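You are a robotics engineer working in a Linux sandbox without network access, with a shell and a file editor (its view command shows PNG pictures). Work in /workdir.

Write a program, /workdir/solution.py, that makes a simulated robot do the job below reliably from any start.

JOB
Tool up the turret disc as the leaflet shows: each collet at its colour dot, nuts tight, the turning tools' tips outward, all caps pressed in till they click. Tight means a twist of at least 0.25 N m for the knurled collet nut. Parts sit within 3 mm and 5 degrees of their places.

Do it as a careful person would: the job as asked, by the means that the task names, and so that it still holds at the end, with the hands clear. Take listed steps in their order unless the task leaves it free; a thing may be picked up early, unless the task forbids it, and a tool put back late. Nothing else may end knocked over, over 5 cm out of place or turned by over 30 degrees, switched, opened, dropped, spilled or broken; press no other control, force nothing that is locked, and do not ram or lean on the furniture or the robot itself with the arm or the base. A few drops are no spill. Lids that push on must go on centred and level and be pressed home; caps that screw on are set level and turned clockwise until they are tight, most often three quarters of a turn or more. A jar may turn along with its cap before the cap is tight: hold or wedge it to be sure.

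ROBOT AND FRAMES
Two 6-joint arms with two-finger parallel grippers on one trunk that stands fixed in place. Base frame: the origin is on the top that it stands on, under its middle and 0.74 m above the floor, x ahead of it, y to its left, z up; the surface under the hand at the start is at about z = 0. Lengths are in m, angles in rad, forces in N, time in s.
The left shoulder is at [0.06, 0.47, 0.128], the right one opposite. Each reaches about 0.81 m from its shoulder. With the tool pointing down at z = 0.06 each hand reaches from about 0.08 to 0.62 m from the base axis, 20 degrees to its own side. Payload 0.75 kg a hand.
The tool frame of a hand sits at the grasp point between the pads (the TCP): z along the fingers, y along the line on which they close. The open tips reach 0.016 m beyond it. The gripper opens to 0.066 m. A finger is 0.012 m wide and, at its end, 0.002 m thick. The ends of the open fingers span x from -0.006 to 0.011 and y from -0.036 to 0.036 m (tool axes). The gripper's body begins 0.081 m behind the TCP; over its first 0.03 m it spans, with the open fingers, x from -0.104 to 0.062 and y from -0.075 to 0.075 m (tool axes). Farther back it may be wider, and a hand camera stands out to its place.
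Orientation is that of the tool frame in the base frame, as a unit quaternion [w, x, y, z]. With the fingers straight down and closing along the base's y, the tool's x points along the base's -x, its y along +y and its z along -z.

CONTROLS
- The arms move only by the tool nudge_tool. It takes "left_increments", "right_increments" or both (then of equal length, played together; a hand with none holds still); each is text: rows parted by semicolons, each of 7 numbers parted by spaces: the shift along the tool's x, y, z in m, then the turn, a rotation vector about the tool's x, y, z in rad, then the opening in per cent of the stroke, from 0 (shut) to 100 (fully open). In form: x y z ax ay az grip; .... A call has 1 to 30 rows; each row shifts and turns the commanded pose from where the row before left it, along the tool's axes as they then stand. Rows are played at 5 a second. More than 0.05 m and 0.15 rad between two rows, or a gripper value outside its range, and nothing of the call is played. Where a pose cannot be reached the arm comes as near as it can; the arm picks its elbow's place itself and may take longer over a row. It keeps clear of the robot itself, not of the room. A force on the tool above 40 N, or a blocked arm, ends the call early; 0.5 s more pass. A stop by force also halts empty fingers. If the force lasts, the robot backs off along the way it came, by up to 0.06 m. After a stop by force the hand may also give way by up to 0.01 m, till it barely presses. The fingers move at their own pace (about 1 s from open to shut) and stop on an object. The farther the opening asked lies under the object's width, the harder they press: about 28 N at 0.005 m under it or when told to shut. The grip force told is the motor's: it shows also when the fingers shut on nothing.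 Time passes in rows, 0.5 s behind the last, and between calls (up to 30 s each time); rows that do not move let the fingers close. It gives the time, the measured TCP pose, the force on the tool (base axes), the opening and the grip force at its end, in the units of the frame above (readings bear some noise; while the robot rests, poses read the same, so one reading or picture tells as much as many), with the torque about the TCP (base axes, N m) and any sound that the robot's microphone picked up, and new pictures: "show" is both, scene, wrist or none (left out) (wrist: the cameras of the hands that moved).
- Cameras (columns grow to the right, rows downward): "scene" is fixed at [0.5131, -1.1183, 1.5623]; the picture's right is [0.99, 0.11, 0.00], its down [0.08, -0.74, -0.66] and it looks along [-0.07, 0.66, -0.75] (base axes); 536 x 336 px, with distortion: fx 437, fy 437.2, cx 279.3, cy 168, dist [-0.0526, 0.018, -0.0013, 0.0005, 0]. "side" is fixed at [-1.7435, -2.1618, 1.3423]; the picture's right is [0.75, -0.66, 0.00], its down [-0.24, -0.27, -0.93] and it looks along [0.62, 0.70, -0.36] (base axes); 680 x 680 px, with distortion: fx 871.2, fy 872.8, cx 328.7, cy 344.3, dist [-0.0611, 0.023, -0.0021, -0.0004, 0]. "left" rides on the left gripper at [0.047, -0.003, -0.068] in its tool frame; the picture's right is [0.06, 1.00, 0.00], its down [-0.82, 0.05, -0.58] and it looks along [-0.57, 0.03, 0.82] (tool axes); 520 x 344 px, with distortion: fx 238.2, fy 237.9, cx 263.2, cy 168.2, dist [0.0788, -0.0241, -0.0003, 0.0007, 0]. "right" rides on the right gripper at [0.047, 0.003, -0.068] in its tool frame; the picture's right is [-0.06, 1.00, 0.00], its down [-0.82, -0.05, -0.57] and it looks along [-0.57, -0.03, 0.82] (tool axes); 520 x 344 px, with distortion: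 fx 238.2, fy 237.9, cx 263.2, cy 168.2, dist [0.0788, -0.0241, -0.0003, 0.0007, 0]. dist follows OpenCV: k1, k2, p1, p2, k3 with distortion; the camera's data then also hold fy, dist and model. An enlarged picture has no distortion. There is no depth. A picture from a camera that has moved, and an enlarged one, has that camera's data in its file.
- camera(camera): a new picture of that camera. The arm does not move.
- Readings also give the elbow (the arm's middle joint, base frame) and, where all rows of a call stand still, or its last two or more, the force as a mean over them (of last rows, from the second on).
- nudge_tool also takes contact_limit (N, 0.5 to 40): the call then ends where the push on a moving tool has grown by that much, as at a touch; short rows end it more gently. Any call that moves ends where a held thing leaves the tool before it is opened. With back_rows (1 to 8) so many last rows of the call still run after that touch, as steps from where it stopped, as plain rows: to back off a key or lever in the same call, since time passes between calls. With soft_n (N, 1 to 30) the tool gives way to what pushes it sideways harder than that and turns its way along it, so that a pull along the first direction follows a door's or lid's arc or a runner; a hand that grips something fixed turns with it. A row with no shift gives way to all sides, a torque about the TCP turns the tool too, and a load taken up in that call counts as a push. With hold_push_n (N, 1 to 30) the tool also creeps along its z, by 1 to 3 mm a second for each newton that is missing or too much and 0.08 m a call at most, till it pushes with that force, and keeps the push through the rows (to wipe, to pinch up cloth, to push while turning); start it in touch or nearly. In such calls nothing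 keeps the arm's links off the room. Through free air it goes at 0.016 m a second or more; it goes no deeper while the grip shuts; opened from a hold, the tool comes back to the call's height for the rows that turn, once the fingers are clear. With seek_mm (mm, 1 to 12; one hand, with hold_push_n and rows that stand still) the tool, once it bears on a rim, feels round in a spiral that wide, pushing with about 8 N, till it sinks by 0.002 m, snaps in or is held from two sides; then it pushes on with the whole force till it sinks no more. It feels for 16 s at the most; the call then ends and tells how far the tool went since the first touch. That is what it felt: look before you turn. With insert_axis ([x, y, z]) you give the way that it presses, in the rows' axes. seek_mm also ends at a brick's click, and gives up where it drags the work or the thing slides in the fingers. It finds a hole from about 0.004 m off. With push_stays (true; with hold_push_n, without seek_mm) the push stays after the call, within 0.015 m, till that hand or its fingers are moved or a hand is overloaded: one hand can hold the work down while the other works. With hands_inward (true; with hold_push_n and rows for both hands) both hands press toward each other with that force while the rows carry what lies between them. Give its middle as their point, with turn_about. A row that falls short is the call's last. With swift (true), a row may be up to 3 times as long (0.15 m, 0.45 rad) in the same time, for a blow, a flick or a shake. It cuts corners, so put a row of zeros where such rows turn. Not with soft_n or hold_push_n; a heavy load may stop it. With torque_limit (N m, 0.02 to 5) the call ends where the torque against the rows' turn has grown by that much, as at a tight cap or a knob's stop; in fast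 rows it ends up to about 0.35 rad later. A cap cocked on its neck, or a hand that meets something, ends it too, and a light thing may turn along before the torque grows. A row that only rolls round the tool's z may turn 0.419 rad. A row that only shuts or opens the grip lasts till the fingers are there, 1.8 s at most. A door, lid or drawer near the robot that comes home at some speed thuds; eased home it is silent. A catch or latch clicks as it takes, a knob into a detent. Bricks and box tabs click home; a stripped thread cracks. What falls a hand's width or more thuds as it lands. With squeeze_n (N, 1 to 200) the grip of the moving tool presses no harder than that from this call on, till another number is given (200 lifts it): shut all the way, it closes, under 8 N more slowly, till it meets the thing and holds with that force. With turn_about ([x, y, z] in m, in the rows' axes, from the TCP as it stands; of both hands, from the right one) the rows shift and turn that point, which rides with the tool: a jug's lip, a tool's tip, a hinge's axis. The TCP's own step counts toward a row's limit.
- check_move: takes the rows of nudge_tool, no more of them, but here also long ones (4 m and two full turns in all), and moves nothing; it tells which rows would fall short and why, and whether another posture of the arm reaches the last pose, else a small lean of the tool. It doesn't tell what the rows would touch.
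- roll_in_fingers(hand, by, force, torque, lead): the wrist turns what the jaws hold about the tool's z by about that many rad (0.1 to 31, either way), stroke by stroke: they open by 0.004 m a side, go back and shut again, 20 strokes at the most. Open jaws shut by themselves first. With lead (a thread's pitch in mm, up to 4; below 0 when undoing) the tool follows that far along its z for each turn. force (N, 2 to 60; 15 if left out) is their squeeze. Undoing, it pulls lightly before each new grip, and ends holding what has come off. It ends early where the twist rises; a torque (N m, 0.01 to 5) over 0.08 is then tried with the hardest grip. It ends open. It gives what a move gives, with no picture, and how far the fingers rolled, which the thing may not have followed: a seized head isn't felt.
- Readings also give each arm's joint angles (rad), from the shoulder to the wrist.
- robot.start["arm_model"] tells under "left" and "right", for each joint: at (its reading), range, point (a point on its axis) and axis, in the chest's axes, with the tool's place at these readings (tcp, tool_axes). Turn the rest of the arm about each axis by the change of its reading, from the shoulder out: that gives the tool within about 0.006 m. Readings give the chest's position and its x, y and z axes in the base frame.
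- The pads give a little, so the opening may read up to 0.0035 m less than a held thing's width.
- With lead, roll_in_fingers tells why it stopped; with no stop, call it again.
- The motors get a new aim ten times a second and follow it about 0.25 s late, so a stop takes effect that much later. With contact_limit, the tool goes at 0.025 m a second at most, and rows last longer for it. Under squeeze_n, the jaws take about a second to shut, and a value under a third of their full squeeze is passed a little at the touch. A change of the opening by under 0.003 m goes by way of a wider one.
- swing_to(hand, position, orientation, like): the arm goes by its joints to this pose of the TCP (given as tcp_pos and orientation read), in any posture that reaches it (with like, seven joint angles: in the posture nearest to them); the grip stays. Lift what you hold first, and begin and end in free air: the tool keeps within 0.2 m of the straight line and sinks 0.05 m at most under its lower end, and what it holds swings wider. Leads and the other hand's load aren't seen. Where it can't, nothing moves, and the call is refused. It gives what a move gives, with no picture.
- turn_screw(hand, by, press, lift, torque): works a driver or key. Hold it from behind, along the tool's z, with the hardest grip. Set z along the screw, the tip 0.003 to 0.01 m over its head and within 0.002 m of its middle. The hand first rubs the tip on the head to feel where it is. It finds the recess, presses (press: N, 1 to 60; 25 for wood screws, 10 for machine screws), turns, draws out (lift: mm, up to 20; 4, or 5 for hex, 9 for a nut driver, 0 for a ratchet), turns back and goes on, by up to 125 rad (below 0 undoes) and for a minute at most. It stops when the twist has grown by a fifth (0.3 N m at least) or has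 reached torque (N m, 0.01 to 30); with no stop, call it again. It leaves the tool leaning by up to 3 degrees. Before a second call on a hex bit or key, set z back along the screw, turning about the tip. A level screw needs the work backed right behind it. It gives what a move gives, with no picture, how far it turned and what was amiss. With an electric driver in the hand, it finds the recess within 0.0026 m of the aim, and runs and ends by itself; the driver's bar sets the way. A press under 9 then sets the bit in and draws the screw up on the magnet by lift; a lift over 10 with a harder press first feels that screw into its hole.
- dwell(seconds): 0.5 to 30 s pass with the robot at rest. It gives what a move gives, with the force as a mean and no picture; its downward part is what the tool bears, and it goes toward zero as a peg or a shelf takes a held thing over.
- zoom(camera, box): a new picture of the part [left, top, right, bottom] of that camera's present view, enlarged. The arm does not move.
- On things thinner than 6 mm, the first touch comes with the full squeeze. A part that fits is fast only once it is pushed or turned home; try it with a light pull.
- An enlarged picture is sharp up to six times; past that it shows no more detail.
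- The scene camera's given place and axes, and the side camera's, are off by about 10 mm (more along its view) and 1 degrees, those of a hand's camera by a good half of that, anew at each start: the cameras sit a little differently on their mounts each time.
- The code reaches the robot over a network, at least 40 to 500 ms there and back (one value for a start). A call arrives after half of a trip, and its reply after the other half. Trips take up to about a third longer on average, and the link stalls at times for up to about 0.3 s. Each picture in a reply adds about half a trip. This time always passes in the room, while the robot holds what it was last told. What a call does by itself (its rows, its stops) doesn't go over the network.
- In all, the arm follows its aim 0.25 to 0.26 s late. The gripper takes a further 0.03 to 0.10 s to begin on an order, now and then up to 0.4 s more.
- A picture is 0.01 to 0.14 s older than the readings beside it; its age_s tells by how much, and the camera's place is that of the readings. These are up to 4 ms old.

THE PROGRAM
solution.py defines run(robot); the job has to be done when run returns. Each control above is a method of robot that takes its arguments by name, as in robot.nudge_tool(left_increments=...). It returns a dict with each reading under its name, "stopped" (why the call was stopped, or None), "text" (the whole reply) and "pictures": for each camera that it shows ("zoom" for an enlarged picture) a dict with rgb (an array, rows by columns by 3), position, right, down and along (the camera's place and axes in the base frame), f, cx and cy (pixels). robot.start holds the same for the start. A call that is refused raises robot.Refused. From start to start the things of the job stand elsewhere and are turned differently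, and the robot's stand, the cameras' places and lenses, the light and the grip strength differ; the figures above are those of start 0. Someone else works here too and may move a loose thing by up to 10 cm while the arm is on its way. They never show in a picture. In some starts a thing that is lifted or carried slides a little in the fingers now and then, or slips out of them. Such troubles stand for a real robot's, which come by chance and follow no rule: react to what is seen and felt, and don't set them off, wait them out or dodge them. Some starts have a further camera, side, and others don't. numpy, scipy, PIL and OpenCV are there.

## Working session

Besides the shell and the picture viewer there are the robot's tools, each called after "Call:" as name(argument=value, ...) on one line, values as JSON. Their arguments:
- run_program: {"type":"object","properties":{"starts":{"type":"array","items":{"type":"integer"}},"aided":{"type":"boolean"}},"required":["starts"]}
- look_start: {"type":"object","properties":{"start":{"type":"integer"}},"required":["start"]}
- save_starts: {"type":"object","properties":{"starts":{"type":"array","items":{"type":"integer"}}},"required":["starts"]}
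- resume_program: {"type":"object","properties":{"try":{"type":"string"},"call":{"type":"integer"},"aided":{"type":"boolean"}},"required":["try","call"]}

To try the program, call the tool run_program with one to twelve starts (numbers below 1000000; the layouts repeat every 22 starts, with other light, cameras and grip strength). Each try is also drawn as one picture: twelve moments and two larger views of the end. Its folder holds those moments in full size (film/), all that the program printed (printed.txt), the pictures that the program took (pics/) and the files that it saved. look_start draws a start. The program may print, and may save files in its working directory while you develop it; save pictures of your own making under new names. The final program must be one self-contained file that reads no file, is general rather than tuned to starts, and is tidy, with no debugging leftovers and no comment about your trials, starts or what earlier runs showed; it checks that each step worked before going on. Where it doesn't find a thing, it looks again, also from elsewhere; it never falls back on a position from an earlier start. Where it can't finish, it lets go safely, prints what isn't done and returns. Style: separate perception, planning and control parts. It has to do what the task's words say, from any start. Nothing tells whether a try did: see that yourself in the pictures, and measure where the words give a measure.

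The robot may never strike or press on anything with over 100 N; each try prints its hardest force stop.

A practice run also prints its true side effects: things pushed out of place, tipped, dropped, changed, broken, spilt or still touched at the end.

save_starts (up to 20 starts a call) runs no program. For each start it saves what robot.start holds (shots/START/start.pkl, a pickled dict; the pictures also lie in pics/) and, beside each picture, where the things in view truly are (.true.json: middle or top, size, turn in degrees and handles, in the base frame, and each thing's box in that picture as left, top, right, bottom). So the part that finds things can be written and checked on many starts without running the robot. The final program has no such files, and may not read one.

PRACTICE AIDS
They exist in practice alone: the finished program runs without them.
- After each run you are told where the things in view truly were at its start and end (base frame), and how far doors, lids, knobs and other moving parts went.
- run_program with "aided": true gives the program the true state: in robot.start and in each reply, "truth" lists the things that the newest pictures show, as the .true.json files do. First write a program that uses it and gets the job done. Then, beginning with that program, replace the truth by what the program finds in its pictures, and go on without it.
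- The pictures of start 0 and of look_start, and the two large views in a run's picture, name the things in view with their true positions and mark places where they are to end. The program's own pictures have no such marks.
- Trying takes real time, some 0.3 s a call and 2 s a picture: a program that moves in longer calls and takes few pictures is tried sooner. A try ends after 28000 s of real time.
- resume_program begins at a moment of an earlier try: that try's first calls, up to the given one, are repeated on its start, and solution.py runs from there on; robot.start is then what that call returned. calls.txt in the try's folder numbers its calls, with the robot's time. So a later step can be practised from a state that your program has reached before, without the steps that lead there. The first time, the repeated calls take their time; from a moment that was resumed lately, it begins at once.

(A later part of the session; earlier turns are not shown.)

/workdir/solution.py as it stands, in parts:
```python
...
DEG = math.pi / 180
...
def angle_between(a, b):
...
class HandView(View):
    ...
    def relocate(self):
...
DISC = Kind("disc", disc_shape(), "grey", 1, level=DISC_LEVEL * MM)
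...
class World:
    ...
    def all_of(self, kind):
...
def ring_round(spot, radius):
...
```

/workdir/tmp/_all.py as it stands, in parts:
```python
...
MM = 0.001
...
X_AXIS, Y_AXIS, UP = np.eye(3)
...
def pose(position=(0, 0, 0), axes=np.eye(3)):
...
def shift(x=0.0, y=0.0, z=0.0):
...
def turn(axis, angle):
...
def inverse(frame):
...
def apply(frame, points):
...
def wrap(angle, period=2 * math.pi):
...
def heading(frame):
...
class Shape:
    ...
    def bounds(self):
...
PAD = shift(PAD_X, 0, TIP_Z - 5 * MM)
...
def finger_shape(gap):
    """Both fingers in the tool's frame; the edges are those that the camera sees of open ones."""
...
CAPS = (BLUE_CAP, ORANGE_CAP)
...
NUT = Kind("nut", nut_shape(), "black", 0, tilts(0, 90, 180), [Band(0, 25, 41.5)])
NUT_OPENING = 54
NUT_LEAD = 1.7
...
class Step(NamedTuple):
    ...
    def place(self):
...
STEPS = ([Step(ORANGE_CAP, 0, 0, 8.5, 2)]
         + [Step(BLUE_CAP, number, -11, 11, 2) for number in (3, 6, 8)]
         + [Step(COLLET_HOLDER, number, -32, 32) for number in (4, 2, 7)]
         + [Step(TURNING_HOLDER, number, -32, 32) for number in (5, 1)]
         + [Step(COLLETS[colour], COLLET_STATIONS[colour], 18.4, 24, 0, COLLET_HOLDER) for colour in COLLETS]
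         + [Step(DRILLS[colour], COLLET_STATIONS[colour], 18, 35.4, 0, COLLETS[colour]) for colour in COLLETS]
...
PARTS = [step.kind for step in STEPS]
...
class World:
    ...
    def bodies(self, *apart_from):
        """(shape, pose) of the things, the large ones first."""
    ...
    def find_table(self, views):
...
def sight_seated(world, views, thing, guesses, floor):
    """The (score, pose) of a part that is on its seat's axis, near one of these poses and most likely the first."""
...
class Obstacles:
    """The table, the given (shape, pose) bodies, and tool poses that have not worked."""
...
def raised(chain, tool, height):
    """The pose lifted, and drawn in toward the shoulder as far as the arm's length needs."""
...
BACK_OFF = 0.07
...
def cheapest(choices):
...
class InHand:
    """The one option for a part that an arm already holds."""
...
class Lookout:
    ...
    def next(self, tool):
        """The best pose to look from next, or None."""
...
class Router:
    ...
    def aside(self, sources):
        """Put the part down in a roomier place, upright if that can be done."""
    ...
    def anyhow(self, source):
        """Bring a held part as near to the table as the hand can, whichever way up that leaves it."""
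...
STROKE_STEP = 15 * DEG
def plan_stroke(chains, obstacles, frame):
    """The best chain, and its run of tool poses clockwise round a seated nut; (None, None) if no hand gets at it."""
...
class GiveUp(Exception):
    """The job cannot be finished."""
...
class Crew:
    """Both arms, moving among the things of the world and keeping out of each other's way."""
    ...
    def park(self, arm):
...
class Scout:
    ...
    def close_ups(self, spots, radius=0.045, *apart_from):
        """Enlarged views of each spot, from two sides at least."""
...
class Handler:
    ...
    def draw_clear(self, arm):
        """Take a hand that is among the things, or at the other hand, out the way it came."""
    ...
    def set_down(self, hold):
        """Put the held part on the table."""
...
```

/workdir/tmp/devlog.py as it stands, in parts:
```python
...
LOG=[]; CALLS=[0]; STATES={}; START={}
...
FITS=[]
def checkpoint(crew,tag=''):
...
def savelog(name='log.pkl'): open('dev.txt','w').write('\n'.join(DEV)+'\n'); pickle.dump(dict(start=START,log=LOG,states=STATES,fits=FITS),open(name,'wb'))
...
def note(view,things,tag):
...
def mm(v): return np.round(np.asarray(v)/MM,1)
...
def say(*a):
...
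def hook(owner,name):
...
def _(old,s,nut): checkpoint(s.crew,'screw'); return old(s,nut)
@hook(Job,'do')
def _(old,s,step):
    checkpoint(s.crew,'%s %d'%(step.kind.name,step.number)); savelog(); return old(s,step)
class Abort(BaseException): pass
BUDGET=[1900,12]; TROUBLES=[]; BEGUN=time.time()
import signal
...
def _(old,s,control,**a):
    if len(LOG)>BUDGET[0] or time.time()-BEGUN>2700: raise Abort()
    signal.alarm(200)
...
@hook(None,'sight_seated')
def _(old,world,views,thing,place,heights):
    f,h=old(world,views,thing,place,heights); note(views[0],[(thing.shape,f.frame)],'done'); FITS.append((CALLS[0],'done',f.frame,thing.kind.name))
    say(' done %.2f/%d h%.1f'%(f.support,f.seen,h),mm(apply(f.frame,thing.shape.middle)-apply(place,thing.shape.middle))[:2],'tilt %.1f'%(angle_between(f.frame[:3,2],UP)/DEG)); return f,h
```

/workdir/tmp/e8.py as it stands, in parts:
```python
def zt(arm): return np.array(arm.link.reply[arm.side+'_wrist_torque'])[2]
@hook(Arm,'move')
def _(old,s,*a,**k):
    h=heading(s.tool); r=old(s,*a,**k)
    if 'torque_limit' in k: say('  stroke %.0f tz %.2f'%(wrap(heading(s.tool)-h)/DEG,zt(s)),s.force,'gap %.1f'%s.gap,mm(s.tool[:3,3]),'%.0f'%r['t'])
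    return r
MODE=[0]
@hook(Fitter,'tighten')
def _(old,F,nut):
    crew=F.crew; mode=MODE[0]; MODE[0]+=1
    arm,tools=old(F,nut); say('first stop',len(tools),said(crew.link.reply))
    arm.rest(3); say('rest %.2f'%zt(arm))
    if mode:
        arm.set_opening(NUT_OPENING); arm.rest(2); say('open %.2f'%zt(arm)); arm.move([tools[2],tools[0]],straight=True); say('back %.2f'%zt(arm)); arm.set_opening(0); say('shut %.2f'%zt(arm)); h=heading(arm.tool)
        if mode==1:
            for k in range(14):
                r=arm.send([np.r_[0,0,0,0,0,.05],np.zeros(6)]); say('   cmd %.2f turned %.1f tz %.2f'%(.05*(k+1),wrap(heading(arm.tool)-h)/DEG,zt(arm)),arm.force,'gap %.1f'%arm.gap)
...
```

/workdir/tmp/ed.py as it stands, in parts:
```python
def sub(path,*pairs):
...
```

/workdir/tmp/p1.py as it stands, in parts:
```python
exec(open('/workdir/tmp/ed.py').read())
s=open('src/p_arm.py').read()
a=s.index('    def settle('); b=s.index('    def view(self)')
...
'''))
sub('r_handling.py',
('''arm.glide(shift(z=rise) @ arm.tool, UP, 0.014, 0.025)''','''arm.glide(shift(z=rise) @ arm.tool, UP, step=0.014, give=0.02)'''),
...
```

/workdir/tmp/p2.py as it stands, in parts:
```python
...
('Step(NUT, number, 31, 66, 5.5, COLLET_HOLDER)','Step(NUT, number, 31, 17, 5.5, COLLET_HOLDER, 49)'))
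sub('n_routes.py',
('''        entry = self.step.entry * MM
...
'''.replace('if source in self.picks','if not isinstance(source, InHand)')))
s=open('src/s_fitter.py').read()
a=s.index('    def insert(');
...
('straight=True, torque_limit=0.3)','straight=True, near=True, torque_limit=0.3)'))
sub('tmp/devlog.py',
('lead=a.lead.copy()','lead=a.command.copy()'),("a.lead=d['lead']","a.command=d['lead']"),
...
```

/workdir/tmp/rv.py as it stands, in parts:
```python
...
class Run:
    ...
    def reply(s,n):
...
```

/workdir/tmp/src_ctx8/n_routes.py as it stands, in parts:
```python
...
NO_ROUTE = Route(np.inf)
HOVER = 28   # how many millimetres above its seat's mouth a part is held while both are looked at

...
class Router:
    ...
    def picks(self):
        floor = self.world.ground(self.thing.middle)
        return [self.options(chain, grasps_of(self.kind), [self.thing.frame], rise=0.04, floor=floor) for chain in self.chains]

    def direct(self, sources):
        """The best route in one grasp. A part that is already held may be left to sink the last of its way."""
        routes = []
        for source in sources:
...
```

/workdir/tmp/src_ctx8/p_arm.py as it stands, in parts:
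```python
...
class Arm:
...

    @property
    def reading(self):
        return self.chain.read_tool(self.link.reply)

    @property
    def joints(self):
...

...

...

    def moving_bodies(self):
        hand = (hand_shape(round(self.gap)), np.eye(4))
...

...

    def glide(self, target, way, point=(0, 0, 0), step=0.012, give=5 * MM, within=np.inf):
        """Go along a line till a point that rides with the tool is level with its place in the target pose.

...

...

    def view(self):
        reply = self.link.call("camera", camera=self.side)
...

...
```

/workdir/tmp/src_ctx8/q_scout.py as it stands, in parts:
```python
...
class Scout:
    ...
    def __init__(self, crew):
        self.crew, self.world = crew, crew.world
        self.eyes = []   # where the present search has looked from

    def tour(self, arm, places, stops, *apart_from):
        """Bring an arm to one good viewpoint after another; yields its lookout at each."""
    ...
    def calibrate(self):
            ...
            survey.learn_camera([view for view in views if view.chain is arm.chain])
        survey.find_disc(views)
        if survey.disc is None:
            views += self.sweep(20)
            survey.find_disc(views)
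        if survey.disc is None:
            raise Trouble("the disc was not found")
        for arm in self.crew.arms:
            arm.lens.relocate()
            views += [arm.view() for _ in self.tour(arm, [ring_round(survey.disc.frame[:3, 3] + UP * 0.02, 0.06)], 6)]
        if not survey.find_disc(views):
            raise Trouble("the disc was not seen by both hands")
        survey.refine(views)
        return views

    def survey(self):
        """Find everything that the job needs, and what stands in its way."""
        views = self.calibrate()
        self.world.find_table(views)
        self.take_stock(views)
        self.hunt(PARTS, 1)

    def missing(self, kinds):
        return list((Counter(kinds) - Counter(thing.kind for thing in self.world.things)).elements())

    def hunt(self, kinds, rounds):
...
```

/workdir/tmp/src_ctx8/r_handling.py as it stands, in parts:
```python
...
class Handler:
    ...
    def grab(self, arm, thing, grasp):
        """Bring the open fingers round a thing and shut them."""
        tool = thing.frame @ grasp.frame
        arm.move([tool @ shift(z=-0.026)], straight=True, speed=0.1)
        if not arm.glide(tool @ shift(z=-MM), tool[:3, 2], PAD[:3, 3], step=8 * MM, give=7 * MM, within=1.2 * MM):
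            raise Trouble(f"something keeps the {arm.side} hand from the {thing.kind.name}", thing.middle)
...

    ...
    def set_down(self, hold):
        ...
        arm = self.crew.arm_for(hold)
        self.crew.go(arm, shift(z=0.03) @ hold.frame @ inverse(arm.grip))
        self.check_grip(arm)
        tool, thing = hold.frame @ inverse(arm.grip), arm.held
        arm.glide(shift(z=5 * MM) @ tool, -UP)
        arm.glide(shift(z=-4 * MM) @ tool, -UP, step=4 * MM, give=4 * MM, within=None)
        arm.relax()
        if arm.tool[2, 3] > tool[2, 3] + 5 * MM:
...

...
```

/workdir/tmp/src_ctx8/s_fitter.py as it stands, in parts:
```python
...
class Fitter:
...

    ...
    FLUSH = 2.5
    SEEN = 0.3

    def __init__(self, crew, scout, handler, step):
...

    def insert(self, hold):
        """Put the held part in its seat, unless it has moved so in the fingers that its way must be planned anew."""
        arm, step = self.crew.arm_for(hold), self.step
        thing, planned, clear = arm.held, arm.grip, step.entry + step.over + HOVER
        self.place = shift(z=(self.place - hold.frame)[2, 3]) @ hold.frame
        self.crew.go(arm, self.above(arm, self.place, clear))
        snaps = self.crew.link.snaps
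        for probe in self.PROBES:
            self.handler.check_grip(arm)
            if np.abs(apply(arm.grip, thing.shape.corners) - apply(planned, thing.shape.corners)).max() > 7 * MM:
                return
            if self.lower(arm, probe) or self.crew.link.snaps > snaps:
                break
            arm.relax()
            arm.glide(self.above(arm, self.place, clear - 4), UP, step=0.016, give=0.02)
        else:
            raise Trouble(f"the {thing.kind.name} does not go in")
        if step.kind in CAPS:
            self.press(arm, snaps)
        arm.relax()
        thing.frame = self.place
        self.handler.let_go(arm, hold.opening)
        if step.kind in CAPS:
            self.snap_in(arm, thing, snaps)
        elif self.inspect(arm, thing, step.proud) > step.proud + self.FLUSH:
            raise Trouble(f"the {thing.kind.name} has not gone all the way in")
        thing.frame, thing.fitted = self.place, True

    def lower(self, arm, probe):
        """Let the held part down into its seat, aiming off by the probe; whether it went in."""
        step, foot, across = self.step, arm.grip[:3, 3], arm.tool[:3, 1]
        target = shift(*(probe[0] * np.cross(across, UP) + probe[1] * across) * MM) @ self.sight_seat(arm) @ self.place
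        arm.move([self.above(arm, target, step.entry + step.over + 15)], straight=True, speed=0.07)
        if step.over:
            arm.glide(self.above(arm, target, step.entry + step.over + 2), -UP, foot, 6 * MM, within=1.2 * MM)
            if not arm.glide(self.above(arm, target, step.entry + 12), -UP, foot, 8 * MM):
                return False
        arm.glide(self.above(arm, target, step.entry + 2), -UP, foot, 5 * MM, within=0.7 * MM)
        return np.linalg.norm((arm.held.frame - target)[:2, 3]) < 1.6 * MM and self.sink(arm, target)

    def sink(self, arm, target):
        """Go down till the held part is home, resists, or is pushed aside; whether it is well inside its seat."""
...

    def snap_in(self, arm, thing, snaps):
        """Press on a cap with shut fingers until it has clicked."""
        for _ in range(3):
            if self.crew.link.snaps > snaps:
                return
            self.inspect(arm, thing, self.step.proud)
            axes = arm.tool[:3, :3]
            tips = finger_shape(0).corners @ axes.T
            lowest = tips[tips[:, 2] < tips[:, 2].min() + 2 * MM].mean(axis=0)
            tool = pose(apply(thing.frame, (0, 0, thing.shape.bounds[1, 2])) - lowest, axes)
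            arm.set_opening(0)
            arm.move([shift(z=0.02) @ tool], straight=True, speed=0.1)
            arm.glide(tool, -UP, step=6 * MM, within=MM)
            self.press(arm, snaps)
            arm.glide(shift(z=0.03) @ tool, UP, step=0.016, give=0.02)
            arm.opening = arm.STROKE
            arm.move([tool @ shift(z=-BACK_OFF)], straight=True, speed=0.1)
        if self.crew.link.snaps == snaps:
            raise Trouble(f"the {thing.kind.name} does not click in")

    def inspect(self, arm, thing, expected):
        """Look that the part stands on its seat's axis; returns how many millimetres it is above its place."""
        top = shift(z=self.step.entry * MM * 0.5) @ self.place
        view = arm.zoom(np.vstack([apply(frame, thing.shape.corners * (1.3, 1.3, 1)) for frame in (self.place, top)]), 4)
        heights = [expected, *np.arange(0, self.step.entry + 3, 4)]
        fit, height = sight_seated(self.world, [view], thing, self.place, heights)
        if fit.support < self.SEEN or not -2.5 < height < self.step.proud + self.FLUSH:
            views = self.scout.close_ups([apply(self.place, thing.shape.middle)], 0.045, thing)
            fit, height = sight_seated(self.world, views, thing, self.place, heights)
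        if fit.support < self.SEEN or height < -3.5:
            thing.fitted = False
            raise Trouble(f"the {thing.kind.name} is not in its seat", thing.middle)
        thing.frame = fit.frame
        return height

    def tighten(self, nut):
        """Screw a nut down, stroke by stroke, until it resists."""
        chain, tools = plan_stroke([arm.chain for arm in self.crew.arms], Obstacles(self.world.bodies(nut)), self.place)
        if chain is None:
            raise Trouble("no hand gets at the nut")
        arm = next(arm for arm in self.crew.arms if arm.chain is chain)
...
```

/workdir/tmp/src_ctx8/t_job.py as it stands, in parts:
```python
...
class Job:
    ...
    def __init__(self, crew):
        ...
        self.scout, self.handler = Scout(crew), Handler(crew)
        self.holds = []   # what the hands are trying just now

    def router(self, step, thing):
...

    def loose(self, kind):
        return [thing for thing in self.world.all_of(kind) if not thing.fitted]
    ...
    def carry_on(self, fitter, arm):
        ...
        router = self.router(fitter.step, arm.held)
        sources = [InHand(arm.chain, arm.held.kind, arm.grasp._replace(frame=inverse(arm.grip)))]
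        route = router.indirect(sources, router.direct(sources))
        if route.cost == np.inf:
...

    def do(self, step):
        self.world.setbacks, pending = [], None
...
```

```bash
cd /workdir && python - <<'E'
import sys; sys.path.insert(0,'tmp')
from ed import sub
s=open('src/p_arm.py').read()
a=s.index('    def glide('); b=s.index('    def view(self)')
s=s[:a]+'''    def glide(self, target, way, point=(0, 0, 0), step=0.012, give=5 * MM, guided=False):
        """Go along a line till a point that rides with the tool is level with its place in the target pose.

        Each step also mends the point's error across the line, unless the tool is left to whatever guides it.
        Returns False, with the push taken off, where something holds the tool back by more than give.
        """
        error = apply(target, point) - apply(self.tool, point)
        for _ in range(math.ceil(error @ way / step) + 8):
            short = error @ way
            if short < 0.5 * MM:
                break
            free = self.nudge((error - way * short) * (not guided) + way * min(step, short + 0.5 * MM))
            error = apply(target, point) - apply(self.tool, point)
            if not free or self.push @ way > give:
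                self.relax()
                break
        return error @ way < 2.5 * MM

'''+s[b:]
open('src/p_arm.py','w').write(s)
sub('p_arm.py',('''    def moving_bodies(self):''','''    @property
    def torque(self):
        return np.array(self.link.reply[self.side + "_wrist_torque"])

    def moving_bodies(self):'''))
sub('n_routes.py',("HOVER = 28   # how many millimetres above its seat's mouth a part is held while both are looked at",
"""HOVER = 24    # how many millimetres above its seat's mouth a part is held while the seat is looked at
RUN_UP = 0.032   # a straight way of this length takes up the joints' play"""))
sub('r_handling.py',
("step=8 * MM, give=7 * MM, within=1.2 * MM)","step=6 * MM, give=7 * MM)"),
('''        self.crew.go(arm, shift(z=0.03) @ hold.frame @ inverse(arm.grip))
        self.check_grip(arm)
        tool, thing = hold.frame @ inverse(arm.grip), arm.held
        arm.glide(shift(z=5 * MM) @ tool, -UP)
        arm.glide(shift(z=-4 * MM) @ tool, -UP, step=4 * MM, give=4 * MM, within=None)
''','''        self.crew.go(arm, raised(arm.chain, shift(z=0.02) @ hold.frame @ inverse(arm.grip), RUN_UP))
        self.check_grip(arm)
        tool, thing = hold.frame @ inverse(arm.grip), arm.held
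        arm.move([shift(z=0.02) @ tool], straight=True, speed=0.07)
        arm.glide(shift(z=4 * MM) @ tool, -UP, step=6 * MM)
        arm.glide(shift(z=-4 * MM) @ tool, -UP, step=4 * MM, give=4 * MM, guided=True)
'''))
s=open('src/s_fitter.py').read()
a=s.index('    def insert('); b=s.index('    def sink(')
s=s[:a]+'''    def insert(self, hold):
        """Put the held part in its seat, unless it has moved so in the fingers that its way must be planned anew."""
        arm, step = self.crew.arm_for(hold), self.step
        thing, planned, hover = arm.held, arm.grip, step.entry + step.over + HOVER
        self.place = shift(z=(self.place - hold.frame)[2, 3]) @ hold.frame
        self.crew.go(arm, raised(arm.chain, self.above(arm, self.place, hover), RUN_UP))
        snaps = self.crew.link.snaps
        for probe in self.PROBES:
            self.handler.check_grip(arm)
            if np.abs(apply(arm.grip, thing.shape.corners) - apply(planned, thing.shape.corners)).max() > 7 * MM:
                return
            arm.move([self.above(arm, self.place, hover)], straight=True, speed=0.07)
            if self.lower(arm, probe) or self.crew.link.snaps > snaps:
                break
            arm.relax()
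            arm.glide(self.above(arm, self.place, hover - 14), UP, step=0.014, give=0.02)
            arm.move([raised(arm.chain, self.above(arm, self.place, hover), RUN_UP)], straight=True, speed=0.1)
        else:
            raise Trouble(f"the {thing.kind.name} does not go in")
        if step.kind in CAPS:
            self.press(arm, snaps)
        arm.relax()
        reached = (thing.frame - self.place)[2, 3] / MM
        thing.frame = self.place
        self.handler.let_go(arm, hold.opening)
        if step.kind in CAPS:
            self.snap_in(arm, thing, snaps)
        elif self.inspect(arm, thing, step.proud, reached) > step.proud + self.FLUSH:
            raise Trouble(f"the {thing.kind.name} has not gone all the way in")
        thing.frame, thing.fitted = self.place, True

    def lower(self, arm, probe):
        """Let the held part down into its seat, aiming off by the probe; whether it went in."""
        step, foot, across = self.step, arm.grip[:3, 3], arm.tool[:3, 1]
        target = shift(*(probe[0] * np.cross(across, UP) + probe[1] * across) * MM) @ self.sight_seat(arm) @ self.place
        if step.over and not arm.glide(self.above(arm, target, step.entry + 14), -UP, foot, 7 * MM):
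            return False
        arm.glide(self.above(arm, target, step.entry + 2), -UP, foot, 4 * MM)
        return np.linalg.norm((arm.held.frame - target)[:2, 3]) < 1.8 * MM and self.sink(arm, target)

'''+s[b:]
a=s.index('    def snap_in(')
s=s[:a]+'''    def snap_in(self, arm, thing, snaps):
        """Press on a cap with shut fingers until it has clicked."""
        for _ in range(3):
            if self.crew.link.snaps > snaps:
                return
            self.inspect(arm, thing, self.step.proud, self.step.entry)
            axes = arm.tool[:3, :3]
            tips = finger_shape(0).corners @ axes.T
            lowest = tips[tips[:, 2] < tips[:, 2].min() + 2 * MM].mean(axis=0)
            tool = pose(apply(thing.frame, (0, 0, thing.shape.bounds[1, 2])) - lowest, axes)
            arm.set_opening(0)
            arm.move([shift(z=0.02) @ tool], straight=True, speed=0.1)
            arm.glide(tool, -UP, step=5 * MM)
            self.press(arm, snaps)
            arm.glide(shift(z=0.03) @ tool, UP, step=0.016, give=0.02)
            arm.opening = arm.STROKE
            arm.move([tool @ shift(z=-BACK_OFF)], straight=True, speed=0.1)
        if self.crew.link.snaps == snaps:
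            raise Trouble(f"the {thing.kind.name} does not click in")

    def inspect(self, arm, thing, expected, highest):
        """Look that the part stands on its seat's axis; returns how many millimetres it is above its place."""
        guesses = [shift(z=height * MM) @ self.place for height in (expected, *np.arange(0, highest + 3, 4))]
        floor = -np.inf if self.step.over else self.place[2, 3] + self.step.entry * MM
        view = arm.zoom(np.vstack([apply(frame, thing.shape.corners * (1.3, 1.3, 1)) for frame in guesses]), 4)
        score, frame = sight_seated(self.world, [view], thing, guesses, floor)
        if score < self.SURE or abs(self.height_of(frame) - expected) > self.FLUSH:
            views = self.scout.close_ups([apply(self.place, thing.shape.middle)], 0.045, thing)
            score, frame = max((score, frame), sight_seated(self.world, views, thing, guesses, floor), key=lambda seen: seen[0])
        if score < self.LIKELY:
            thing.fitted = False
            raise Trouble(f"the {thing.kind.name} is not in its seat", thing.middle)
        thing.frame = frame
        return self.height_of(frame)

    def height_of(self, frame):
        middle = self.step.kind.shape.middle
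        return (apply(frame, middle) - apply(self.place, middle))[2] / MM

    def tighten(self, nut):
        """Screw a nut down, stroke by stroke, until it is tight."""
        obstacles = Obstacles(self.world.bodies(nut), setbacks=self.world.setbacks)
        chain, tools = plan_stroke([arm.chain for arm in self.crew.arms], obstacles, self.place)
        if chain is None:
            raise Trouble("no hand gets at the nut")
        arm = next(arm for arm in self.crew.arms if arm.chain is chain)
        arm.opening = NUT_OPENING
        self.crew.go(arm, tools[0] @ shift(z=-BACK_OFF))
        height = np.clip(self.inspect(arm, nut, self.step.proud, self.step.proud + 2), 0, self.step.proud)
        self.crew.go(arm, shift(z=height * MM) @ tools[0] @ shift(z=-BACK_OFF))
        self.handler.reach(arm, nut, shift(z=height * MM) @ tools[0])
        stops = tools[np.linspace(0, len(tools) - 1, len(tools) // 6 + 2).astype(int)]
        sweep, friction = (len(tools) - 1) * STROKE_STEP, [0.1]
        for _ in range(math.ceil(32 / sweep)):
            self.handler.shut(arm, nut, NUT.bands[0].width)
            height = max(0.0, height - NUT_LEAD * sweep / (2 * math.pi))
            stroke = list(shift(z=(height - 2) * MM) @ stops[1:])
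            resists = arm.move(stroke, straight=True, near=True, torque_limit=0.3)["stopped"]
            friction += [] if resists else [arm.torque[2]]
            arm.set_opening(NUT_OPENING)
            behind = [stop for stop in stops if (heading(stops[0]) - heading(stop)) % (2 * math.pi)
                      < (heading(stops[0]) - heading(arm.tool) - 0.3) % (2 * math.pi)]
            arm.move(list(shift(z=height * MM) @ np.array(behind[::-1] or stops[:1])), straight=True)
            if resists and self.wrench(arm, nut, np.median(friction)):
                break
        else:
            raise Trouble("the nut does not come tight")
        self.handler.let_go(arm, NUT_OPENING)
        if self.inspect(arm, nut, 0, self.step.proud) > self.FLUSH:
            raise Trouble("the nut binds before it is down")
        nut.frame = self.place

    def wrench(self, arm, nut, friction):
        """Twist the nut on by small steps; whether it holds against the twist that makes it tight."""
        self.handler.shut(arm, nut, NUT.bands[0].width)
        axis, most = shift(*apply(arm.tool, PAD[:3, 3])), 0.0
        for _ in range(12):
            arm.steer(axis @ turn(UP, -0.04) @ inverse(axis))
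            most = max(most, arm.torque[2] - friction)
            if most > self.TIGHT + 0.07:
                break
        return most > self.TIGHT
'''
open('src/s_fitter.py','w').write(s)
sub('s_fitter.py',("    SEEN = 0.3\n","    TIGHT = 0.33\n    SEEN, LIKELY, SURE = 0.3, 0.27, 0.38\n"))
sub('r_handling.py',
('''        tool = thing.frame @ grasp.frame
        arm.move([tool @ shift(z=-0.026)], straight=True, speed=0.1)
''','''        self.reach(arm, thing, thing.frame @ grasp.frame)
        self.shut(arm, thing, grasp.width)

    @staticmethod
    def reach(arm, thing, tool):
        arm.move([tool @ shift(z=-0.026)], straight=True, speed=0.1)
'''),
('''thing.middle)
        arm.set_opening(0)
        if not -4 < arm.gap - grasp.width < 2:''','''thing.middle)

    @staticmethod
    def shut(arm, thing, width):
        arm.set_opening(0)
        if not -4 < arm.gap - width < 2:'''))
E
grep -n "within\b" src/[p-t]*.py
```

```text
src/q_scout.py:30:    def sweep(self, stops, near=None, within=None):
src/q_scout.py:33:        spots = spots[np.linalg.norm(spots - near * (1, 1, 0), axis=1) < within] if near is not None else spots
src/q_scout.py:110:    def take_stock(self, views, near=None, within=None):
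src/q_scout.py:118:            if self.missing(RACKED) and (near is None or np.linalg.norm(rack.middle - near) < within):
src/q_scout.py:123:            views += self.find(self.missing(PARTS), views, near, within)
src/q_scout.py:126:    def find(self, kinds, views, near=None, within=None):
src/q_scout.py:128:        sighted, doubtful = Search(self.world, views).find(kinds, near, within)
src/q_scout.py:137:            Search(self.world, close).find(kinds, near, within)
```

```bash
cd /workdir && python - <<'E'
import sys; sys.path.insert(0,'tmp')
from ed import sub
s=open('src/s_fitter.py').read()
a=s.index('    def tighten('); b=s.index('    def wrench(')
s=s[:a]+'''    def tighten(self, nut):
        """Screw a nut down, stroke by stroke, until it is tight."""
        chain, tools = plan_stroke([arm.chain for arm in self.crew.arms], Obstacles(self.world.bodies(nut)), self.place)
        if chain is None:
            raise Trouble("no hand gets at the nut")
        arm = next(arm for arm in self.crew.arms if arm.chain is chain)
        self.crew.go(arm, tools[0] @ shift(z=-BACK_OFF))
        height = np.clip(self.inspect(arm, nut, self.step.proud, self.step.proud), 0, self.step.proud)
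        arm.opening = NUT_OPENING
        self.crew.go(arm, shift(z=height * MM) @ tools[0] @ shift(z=-BACK_OFF))
        self.handler.reach(arm, nut, shift(z=height * MM) @ tools[0])
        turns, friction = (len(tools) - 1) * STROKE_STEP / (2 * math.pi), [0.1]
        for _ in range(math.ceil(5.5 / turns)):
            self.handler.shut(arm, nut, NUT.bands[0].width)
            height = max(0.0, height - NUT_LEAD * turns)
            stroke = stroke_from(arm.tool, shift(z=(height - 2) * MM) @ tools)
            resists = arm.move(stroke, straight=True, near=True, torque_limit=0.3)["stopped"]
            friction += [] if resists else [arm.torque[2]]
            arm.set_opening(NUT_OPENING)
            arm.move(stroke_from(arm.tool, shift(z=height * MM) @ tools[::-1]), straight=True)
            if resists and self.wrench(arm, nut, np.median(friction)):
                break
        else:
            raise Trouble("the nut does not come tight")
        arm.relax()
        self.handler.let_go(arm, NUT_OPENING)
        if self.inspect(arm, nut, 0, self.step.proud) > self.FLUSH:
            raise Trouble("the nut binds before it is down")
        nut.frame = self.place

'''+s[b:]
open('src/s_fitter.py','w').write(s)
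sub('s_fitter.py',('''            self.inspect(arm, thing, self.step.proud, self.step.entry)
            axes = arm.tool[:3, :3]
''','''            start, axes = arm.tool, arm.tool[:3, :3]
            self.inspect(arm, thing, self.step.proud, self.step.entry)
            self.crew.go(arm, start)
'''))
s=open('src/o_strokes.py').read().rstrip('\n')
s+='''


def stroke_from(tool, tools):
    """Waypoints, a quarter turn apart at most, from where the tool is on a run of poses to its end."""
    here = np.argmin([abs(wrap(heading(other) - heading(tool))) for other in tools])
    return list(tools[np.linspace(here, len(tools) - 1, (len(tools) - here) // 7 + 2)[1:].round().astype(int)])
'''
open('src/o_strokes.py','w').write(s)
s=open('src/t_job.py').read()
a=s.index('    def do(self, step):')
s=s[:a]+'''    def persist(self, what, attempt):
        """Repeat an attempt, recovering from what goes wrong, until it says that it is done."""
        self.world.setbacks, pending = [], None
        for _ in range(self.ATTEMPTS):
            try:
                if pending:
                    self.recover(pending)
                pending = None
                if attempt():
                    return
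            except Trouble as trouble:
                print(f"{what}: {trouble}")
                pending = trouble
        raise GiveUp(f"too much went wrong with {what}")

    def work(self):
        self.persist("the survey", self.scout.survey)
        while self.to_do:
            self.persist(self.to_do[0], lambda: self.advance(self.to_do[0]))
            del self.to_do[0]

    def withdraw(self):
        """Put down whatever is held, and take the hands clear."""
        for arm in sorted(self.crew.arms, key=lambda arm: arm.held is None):
            self.handler.draw_clear(arm)
            if arm.held:
                router, source = self.router(self.to_do[0], arm.held), self.source(arm)
                route = cheapest([router.aside([source]), router.anyhow(source)])
                if route.cost == np.inf:
                    raise Trouble(f"there is no safe place for the {arm.held.kind.name}")
                self.handler.set_down(route.end)
            self.crew.park(arm)
        return True


def run(robot):
    job = Job(Crew(robot))
    try:
        job.work()
    except (GiveUp, ArithmeticError, LookupError, ValueError) as reason:
        print(f"Stopped: {reason}")
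    try:
        job.persist("clearing the hands", job.withdraw)
    except GiveUp as reason:
        print(f"Stopped: {reason}")
    print("Not done: " + "; ".join(map(str, job.to_do)) if job.to_do else "The disc is tooled up.")
'''
open('src/t_job.py','w').write(s)
sub('t_job.py',("        self.holds = []   # what the hands are trying just now\n","        self.to_do = list(STEPS)\n        self.holds = []   # what the hands are trying just now\n"),
("        sources = [InHand(arm.chain, arm.held.kind, arm.grasp._replace(frame=inverse(arm.grip)))]\n","        sources = [self.source(arm)]\n"),
("    def loose(self, kind):","""    @staticmethod
    def source(arm):
        return InHand(arm.chain, arm.held.kind, arm.grasp._replace(frame=inverse(arm.grip)))

    def loose(self, kind):"""))
sub('q_scout.py',('''        """Find everything that the job needs, and what stands in its way."""
        views = self.calibrate()
        self.world.find_table(views)
        self.take_stock(views)
        self.hunt(PARTS, 1)
''','''        """Find everything that the job needs, and what stands in its way."""
        if not self.overview:
            self.overview = self.calibrate()
            self.world.find_table(self.overview)
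        self.take_stock(self.overview)
        self.hunt(PARTS, 1)
        self.overview = []
        return True
'''),("        self.eyes = []   # where the present search has looked from\n","        self.eyes = []       # where the present search has looked from\n        self.overview = []   # the wide views that the survey starts from\n"))
E
cat src/i_survey.py src/m_lookout.py
```

```text
class Survey:
    """Makes sense of the first pictures: calibrates the arms and finds the fixtures."""

    def __init__(self, world, chains):
        self.world, self.chains = world, chains
        self.calibration = Calibration(chains)
        self.disc = None
        self.used = set()

    def learn_camera(self, views):
        """Take a hand camera's colour cast from the table and its seat on the mount from the fingers."""
        chain = views[0].chain
        teal = np.vstack([view.table_colour() for view in views])
        chain.camera_gains = TABLE_COLOUR / np.median(teal, axis=0).astype(np.float32)
        steady = copy.copy(views[0])
        steady.__dict__ = {name: value for name, value in vars(steady).items() if name not in vars(View)}
        steady.rgb = np.median([view.rgb for view in views], axis=0).astype(np.uint8)
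        steady.blocked = np.zeros_like(steady.blocked)
        fingers, tool = finger_shape(round(steady.gap / MM, 1)), steady.frame @ inverse(chain.true_mount())
        fits = [fit_pose(fingers, tool @ shift(x, y, z), [steady], np.array([6, 4, 3, 2, 1, 0.6, 0.6]) * MM,
                         [6 * MM] * 3 + [0.5 * DEG] * 3, prior=tool)
                for x, y, z in np.vstack([np.zeros(3), np.eye(3), -np.eye(3)]) * (6 * MM, 6 * MM, 10 * MM)]
        fit = max(fits, key=lambda fit: fit.support)
        if fit.support > 0.5:
            self.calibration.add(steady, None, fit)
        chain.calibrated = True

    def update(self, views):
        self.calibration.solve()
        for view in views:
            view.relocate()

    def find_disc(self, views):
        """Add the views that show the disc's three dots; returns whether both arms have seen it."""
        self.update(views)
        for view in views:
            fit = None if view in self.used else find_disc_in(view)
            if fit:
                self.disc = self.disc or self.world.add(DISC, fit.frame)
                self.calibration.add(view, self.disc, fit)
                self.used.add(view)
        self.update(views)
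        return {view.chain for view in self.used} == set(self.chains)

    def refine(self, views):
        """Add the views that show only a part of the disc."""
        for view in views:
            if view not in self.used:
                fit = fit_pose(DISC.shape, self.disc.frame, [view], np.array([10, 7, 5, 3, 2]) * MM, [0.01] * 3 + [0.03] * 3)
                if fit.support > 0.45 and fit.seen > 120:
                    self.calibration.add(view, self.disc, fit)
                    self.used.add(view)
        self.update(views)
# =============================================================================
# Planning: where to look from
# =============================================================================

VANTAGE_HEIGHT = 0.31


def vantage(chain, reach, azimuth=0, pitch=0, roll=0):
    """A tool pose well above everything on the table; the angles are in degrees."""
    return (shift(*chain.shoulder[:2]) @ turn(UP, azimuth * DEG) @ shift(reach, 0, VANTAGE_HEIGHT)
            @ turn(Y_AXIS, -pitch * DEG) @ turn(UP, roll * DEG) @ POINTING_DOWN)


@lru_cache(maxsize=None)
def vantages(chain):
    grid = itertools.product((0.15, 0.22, 0.3, 0.38, 0.45, 0.52), range(-105, 106, 15), (-20, -5, 10, 25), range(-90, 91, 45))
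    tools = np.array([vantage(chain, *values) for values in grid])
    return tools[(chain.strain(tools) < 2) & (np.abs(tools[:, 1, 3]) < 0.72) & (tools[:, 0, 3] > 0.03)]


def ring_round(spot, radius):
    return spot + np.pad(regular(6, radius), ((0, 0), (0, 1)))


class Lookout:
    """Chooses poses from which a hand's camera shows some places, each time from a new side.

    lens is any view of that camera with open fingers. A place is a few points that are to be seen together.
    stale lists points that were looked from in vain.
    """

    def __init__(self, lens, places, bodies, stale=()):
        self.chain, self.places, self.bodies = lens.chain, np.array(places), bodies
        self.obstacles = Obstacles(bodies)
        self.tools = vantages(self.chain)
        self.joints = self.chain.joints_for(self.tools)
        cameras = self.tools @ self.chain.true_mount()
        self.eyes = cameras[:, :3, 3]
        spots = (self.places.reshape(-1, 3) - self.eyes[:, None]) @ cameras[:, :3, :3]
        shown = lens.shows(lens.project(spots).reshape(-1, 2), border=14) & (spots[..., 2].ravel() > 0.1)
        offsets = self.places.mean(axis=1) - self.eyes[:, None]
        self.rays = unit(offsets)
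        self.merits = (shown.reshape(len(self.tools), len(self.places), -1).all(axis=2) * self.rays[..., 2] ** 2
                       * (0.33 / np.linalg.norm(offsets, axis=-1)) ** 2)
        self.merits /= 1 + np.exp(-np.square((self.eyes[:, None] - np.reshape(stale, (-1, 3))) / 0.06).sum(axis=2)).sum(axis=1)[:, None]
        self.wanted = np.ones(len(self.places))
        self.checked = set()

    def check(self, i):
        self.checked.add(i)
        self.merits[i] *= self.obstacles.clearance(hand_shape(66), self.tools[i]) > 0.025
        for shape, frame in self.bodies:
            back = inverse(frame)
            hidden = shape.hides(apply(back, self.places.reshape(-1, 3)), apply(back, self.eyes[i]))
            self.merits[i] *= 1 - hidden.reshape(len(self.places), -1).mean(axis=1)

    def next(self, tool):
        """The best pose to look from next, or None."""
        travel = 1 + 0.15 * np.abs(self.joints - self.chain.joints_for(tool)).max(axis=1)
        while True:
            gains = self.merits @ self.wanted / travel
            best = gains.argmax()
            if gains[best] < 0.01:
                return None
            if best in self.checked:
                break
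            self.check(best)
        self.seen = self.merits[best].copy()
        self.wanted *= np.exp(-2.5 * self.seen)
        self.merits *= 1 - (self.seen > 0) * np.exp(-np.square(self.rays - self.rays[best]).sum(axis=-1) / 0.12)
        return self.tools[best]
```

```bash
cd /workdir && cat src/f_calibration.py && python - <<'E'
import sys; sys.path.insert(0,'tmp')
from ed import sub
sub('i_survey.py',("        self.disc = None\n","        self.disc = next(iter(world.all_of(DISC)), None)\n"))
sub('q_scout.py',('''        survey.find_disc(views)
        if survey.disc is None:
            views += self.sweep(20)
            survey.find_disc(views)
        if survey.disc is None:
            raise Trouble("the disc was not found")
        for arm in self.crew.arms:
            arm.lens.relocate()
            views += [arm.view() for _ in self.tour(arm, [ring_round(survey.disc.frame[:3, 3] + UP * 0.02, 0.06)], 6)]
        if not survey.find_disc(views):
            raise Trouble("the disc was not seen by both hands")
''','''        survey.find_disc(views)
        for arm in self.crew.arms if survey.disc else ():
            arm.lens.relocate()
            views += [arm.view() for _ in self.tour(arm, [ring_round(survey.disc.frame[:3, 3] + UP * 0.02, 0.06)], 6)]
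        if not survey.find_disc(views):
            self.eyes += [view.frame[:3, 3] for view in views]
            raise Trouble("the disc was not seen by both hands")
'''))
sub('tmp/devlog.py',('''@hook(Job,'do')
def _(old,s,step):
    checkpoint(s.crew,'%s %d'%(step.kind.name,step.number)); savelog(); return old(s,step)''','''@hook(Job,'persist')
def _(old,s,what,attempt):
    checkpoint(s.crew,str(what)); say('==',what,'t=%.0f'%s.crew.link.reply['t'],'real %.0f'%(time.time()-BEGUN)); savelog(); return old(s,what,attempt)'''),
('''def _(old,world,views,thing,place,heights):
    f,h=old(world,views,thing,place,heights); note(views[0],[(thing.shape,f.frame)],'done'); FITS.append((CALLS[0],'done',f.frame,thing.kind.name))
    say(' done %.2f/%d h%.1f'%(f.support,f.seen,h),mm(apply(f.frame,thing.shape.middle)-apply(place,thing.shape.middle))[:2],'tilt %.1f'%(angle_between(f.frame[:3,2],UP)/DEG)); return f,h''',
'''def _(old,world,views,thing,guesses,floor):
    sc,F=old(world,views,thing,guesses,floor); note(views[0],[(thing.shape,F)],'done'); FITS.append((CALLS[0],'done',F,thing.kind.name))
    say(' done %.2f'%sc,mm(apply(F,thing.shape.middle)-apply(guesses[1],thing.shape.middle)),'tilt %.1f'%(angle_between(F[:3,2],UP)/DEG)); return sc,F'''),
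("BUDGET=[1900,12]","BUDGET=[2400,14]"),("time.time()-BEGUN>2700","time.time()-BEGUN>3600"))
open('tmp/e15.py','w').write('''@hook(Arm,'move')
def _(old,s,*a,**k):
    h=heading(s.tool); r=old(s,*a,**k)
    if 'torque_limit' in k: say('  stroke %.0f tz %.2f'%(wrap(heading(s.tool)-h)/DEG,s.torque[2]),s.force,'gap %.1f'%s.gap,mm(s.tool[:3,3]))
    return r
@hook(Fitter,'wrench')
def _(old,s,arm,nut,friction):
    n=len(LOG); ok=old(s,arm,nut,friction); say('  wrench',ok,'friction %.2f'%friction,' '.join('%.2f'%c[3][arm.side+'_wrist_torque'][2] for c in LOG[n:])); return ok
_run=run
def run(robot):
    START.update(robot.start); START['pictures']={k:dict(p,rgb=np.zeros_like(p['rgb'])) for k,p in robot.start['pictures'].items() if k in('left','right')}
    try: _run(robot)
    except (Exception,Abort): traceback.print_exc()
    signal.alarm(0); savelog(); print('calls',CALLS[0],'troubles',len(TROUBLES),'real %.0f'%(time.time()-BEGUN))
''')
E
tmp/mk.sh tmp/devlog.py tmp/e15.py; python -m pyflakes solution.py 2>/dev/null | grep -v "redefinition of unused '_'" | head
```

```text
# =============================================================================
# Perception: calibration of the arms and their cameras
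# =============================================================================

class Calibration:
    """Finds both arms' errors together with the places of the level things that they saw."""

    VIEW_NOISE = np.array([0.3 * MM] * 3 + [0.1 * DEG] * 3)

    def __init__(self, chains):
        self.chains = chains
        self.sightings = []

    def add(self, view, thing, fit):
        """Note where a thing was seen from a hand's camera; thing is None for its own fingers."""
        back = inverse(fit.frame) @ view.frame
        carry = adjoint(back)
        cover = np.linalg.inv(fit.information + 1e-3 * np.eye(6)) + carry @ np.diag(self.VIEW_NOISE ** 2) @ carry.T
        self.sightings.append((view, thing, back, np.linalg.cholesky(np.linalg.inv(cover)).T))

    def solve(self):
        things = [thing for thing in dict.fromkeys(sighting[1] for sighting in self.sightings) if thing]
        size = len(Chain.ERROR_SPREAD)
        arm_slots = {chain: np.arange(size) + size * i for i, chain in enumerate(self.chains)}
        thing_slots = {thing: np.arange(4) + 2 * size + 4 * i for i, thing in enumerate(things)}
        values = np.concatenate([chain.errors for chain in self.chains]
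                                + [[*thing.frame[:3, 3], heading(thing.frame)] for thing in things])
        means, spreads = values.copy(), np.ones(len(values))
        for slots in arm_slots.values():
            means[slots], spreads[slots] = 0, Chain.ERROR_SPREAD
        for thing, slots in thing_slots.items():
            means[slots[2]], spreads[slots[2]] = thing.kind.level, 0.5 * MM
        for patience in (1e4, 100, 30):
            normal, pull = np.diag(1 / spreads ** 2), (values - means) / spreads ** 2
            for sighting in self.sightings:
                slots = np.concatenate([arm_slots[sighting[0].chain], thing_slots.get(sighting[1], [])]).astype(int)
                miss = self.misfit(sighting, values[slots])
                slopes = np.array([self.misfit(sighting, values[slots] + step) - miss
                                   for step in np.eye(len(slots)) * 1e-6]) / 1e-6
                trust = 1 / (1 + miss @ miss / patience)
                normal[np.ix_(slots, slots)] += trust * slopes @ slopes.T
                pull[slots] += trust * slopes @ miss
            values = values - np.linalg.solve(normal, pull)
        for chain, slots in arm_slots.items():
            chain.errors = values[slots]
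        for thing, slots in thing_slots.items():
            thing.frame = pose(values[slots[:3]], rot(UP * values[slots[3]]))

    @staticmethod
    def misfit(sighting, values):
        view, thing, back, root = sighting
        if thing is None:
            return root @ untwist(back @ inverse(view.chain.true_mount(values)))
        camera = view.chain.true_camera(view.read_frame, view.joints, values[:-4])
        return root @ untwist(back @ inverse(camera) @ pose(values[-4:-1], rot(UP * values[-1])))
2872 solution.py
```

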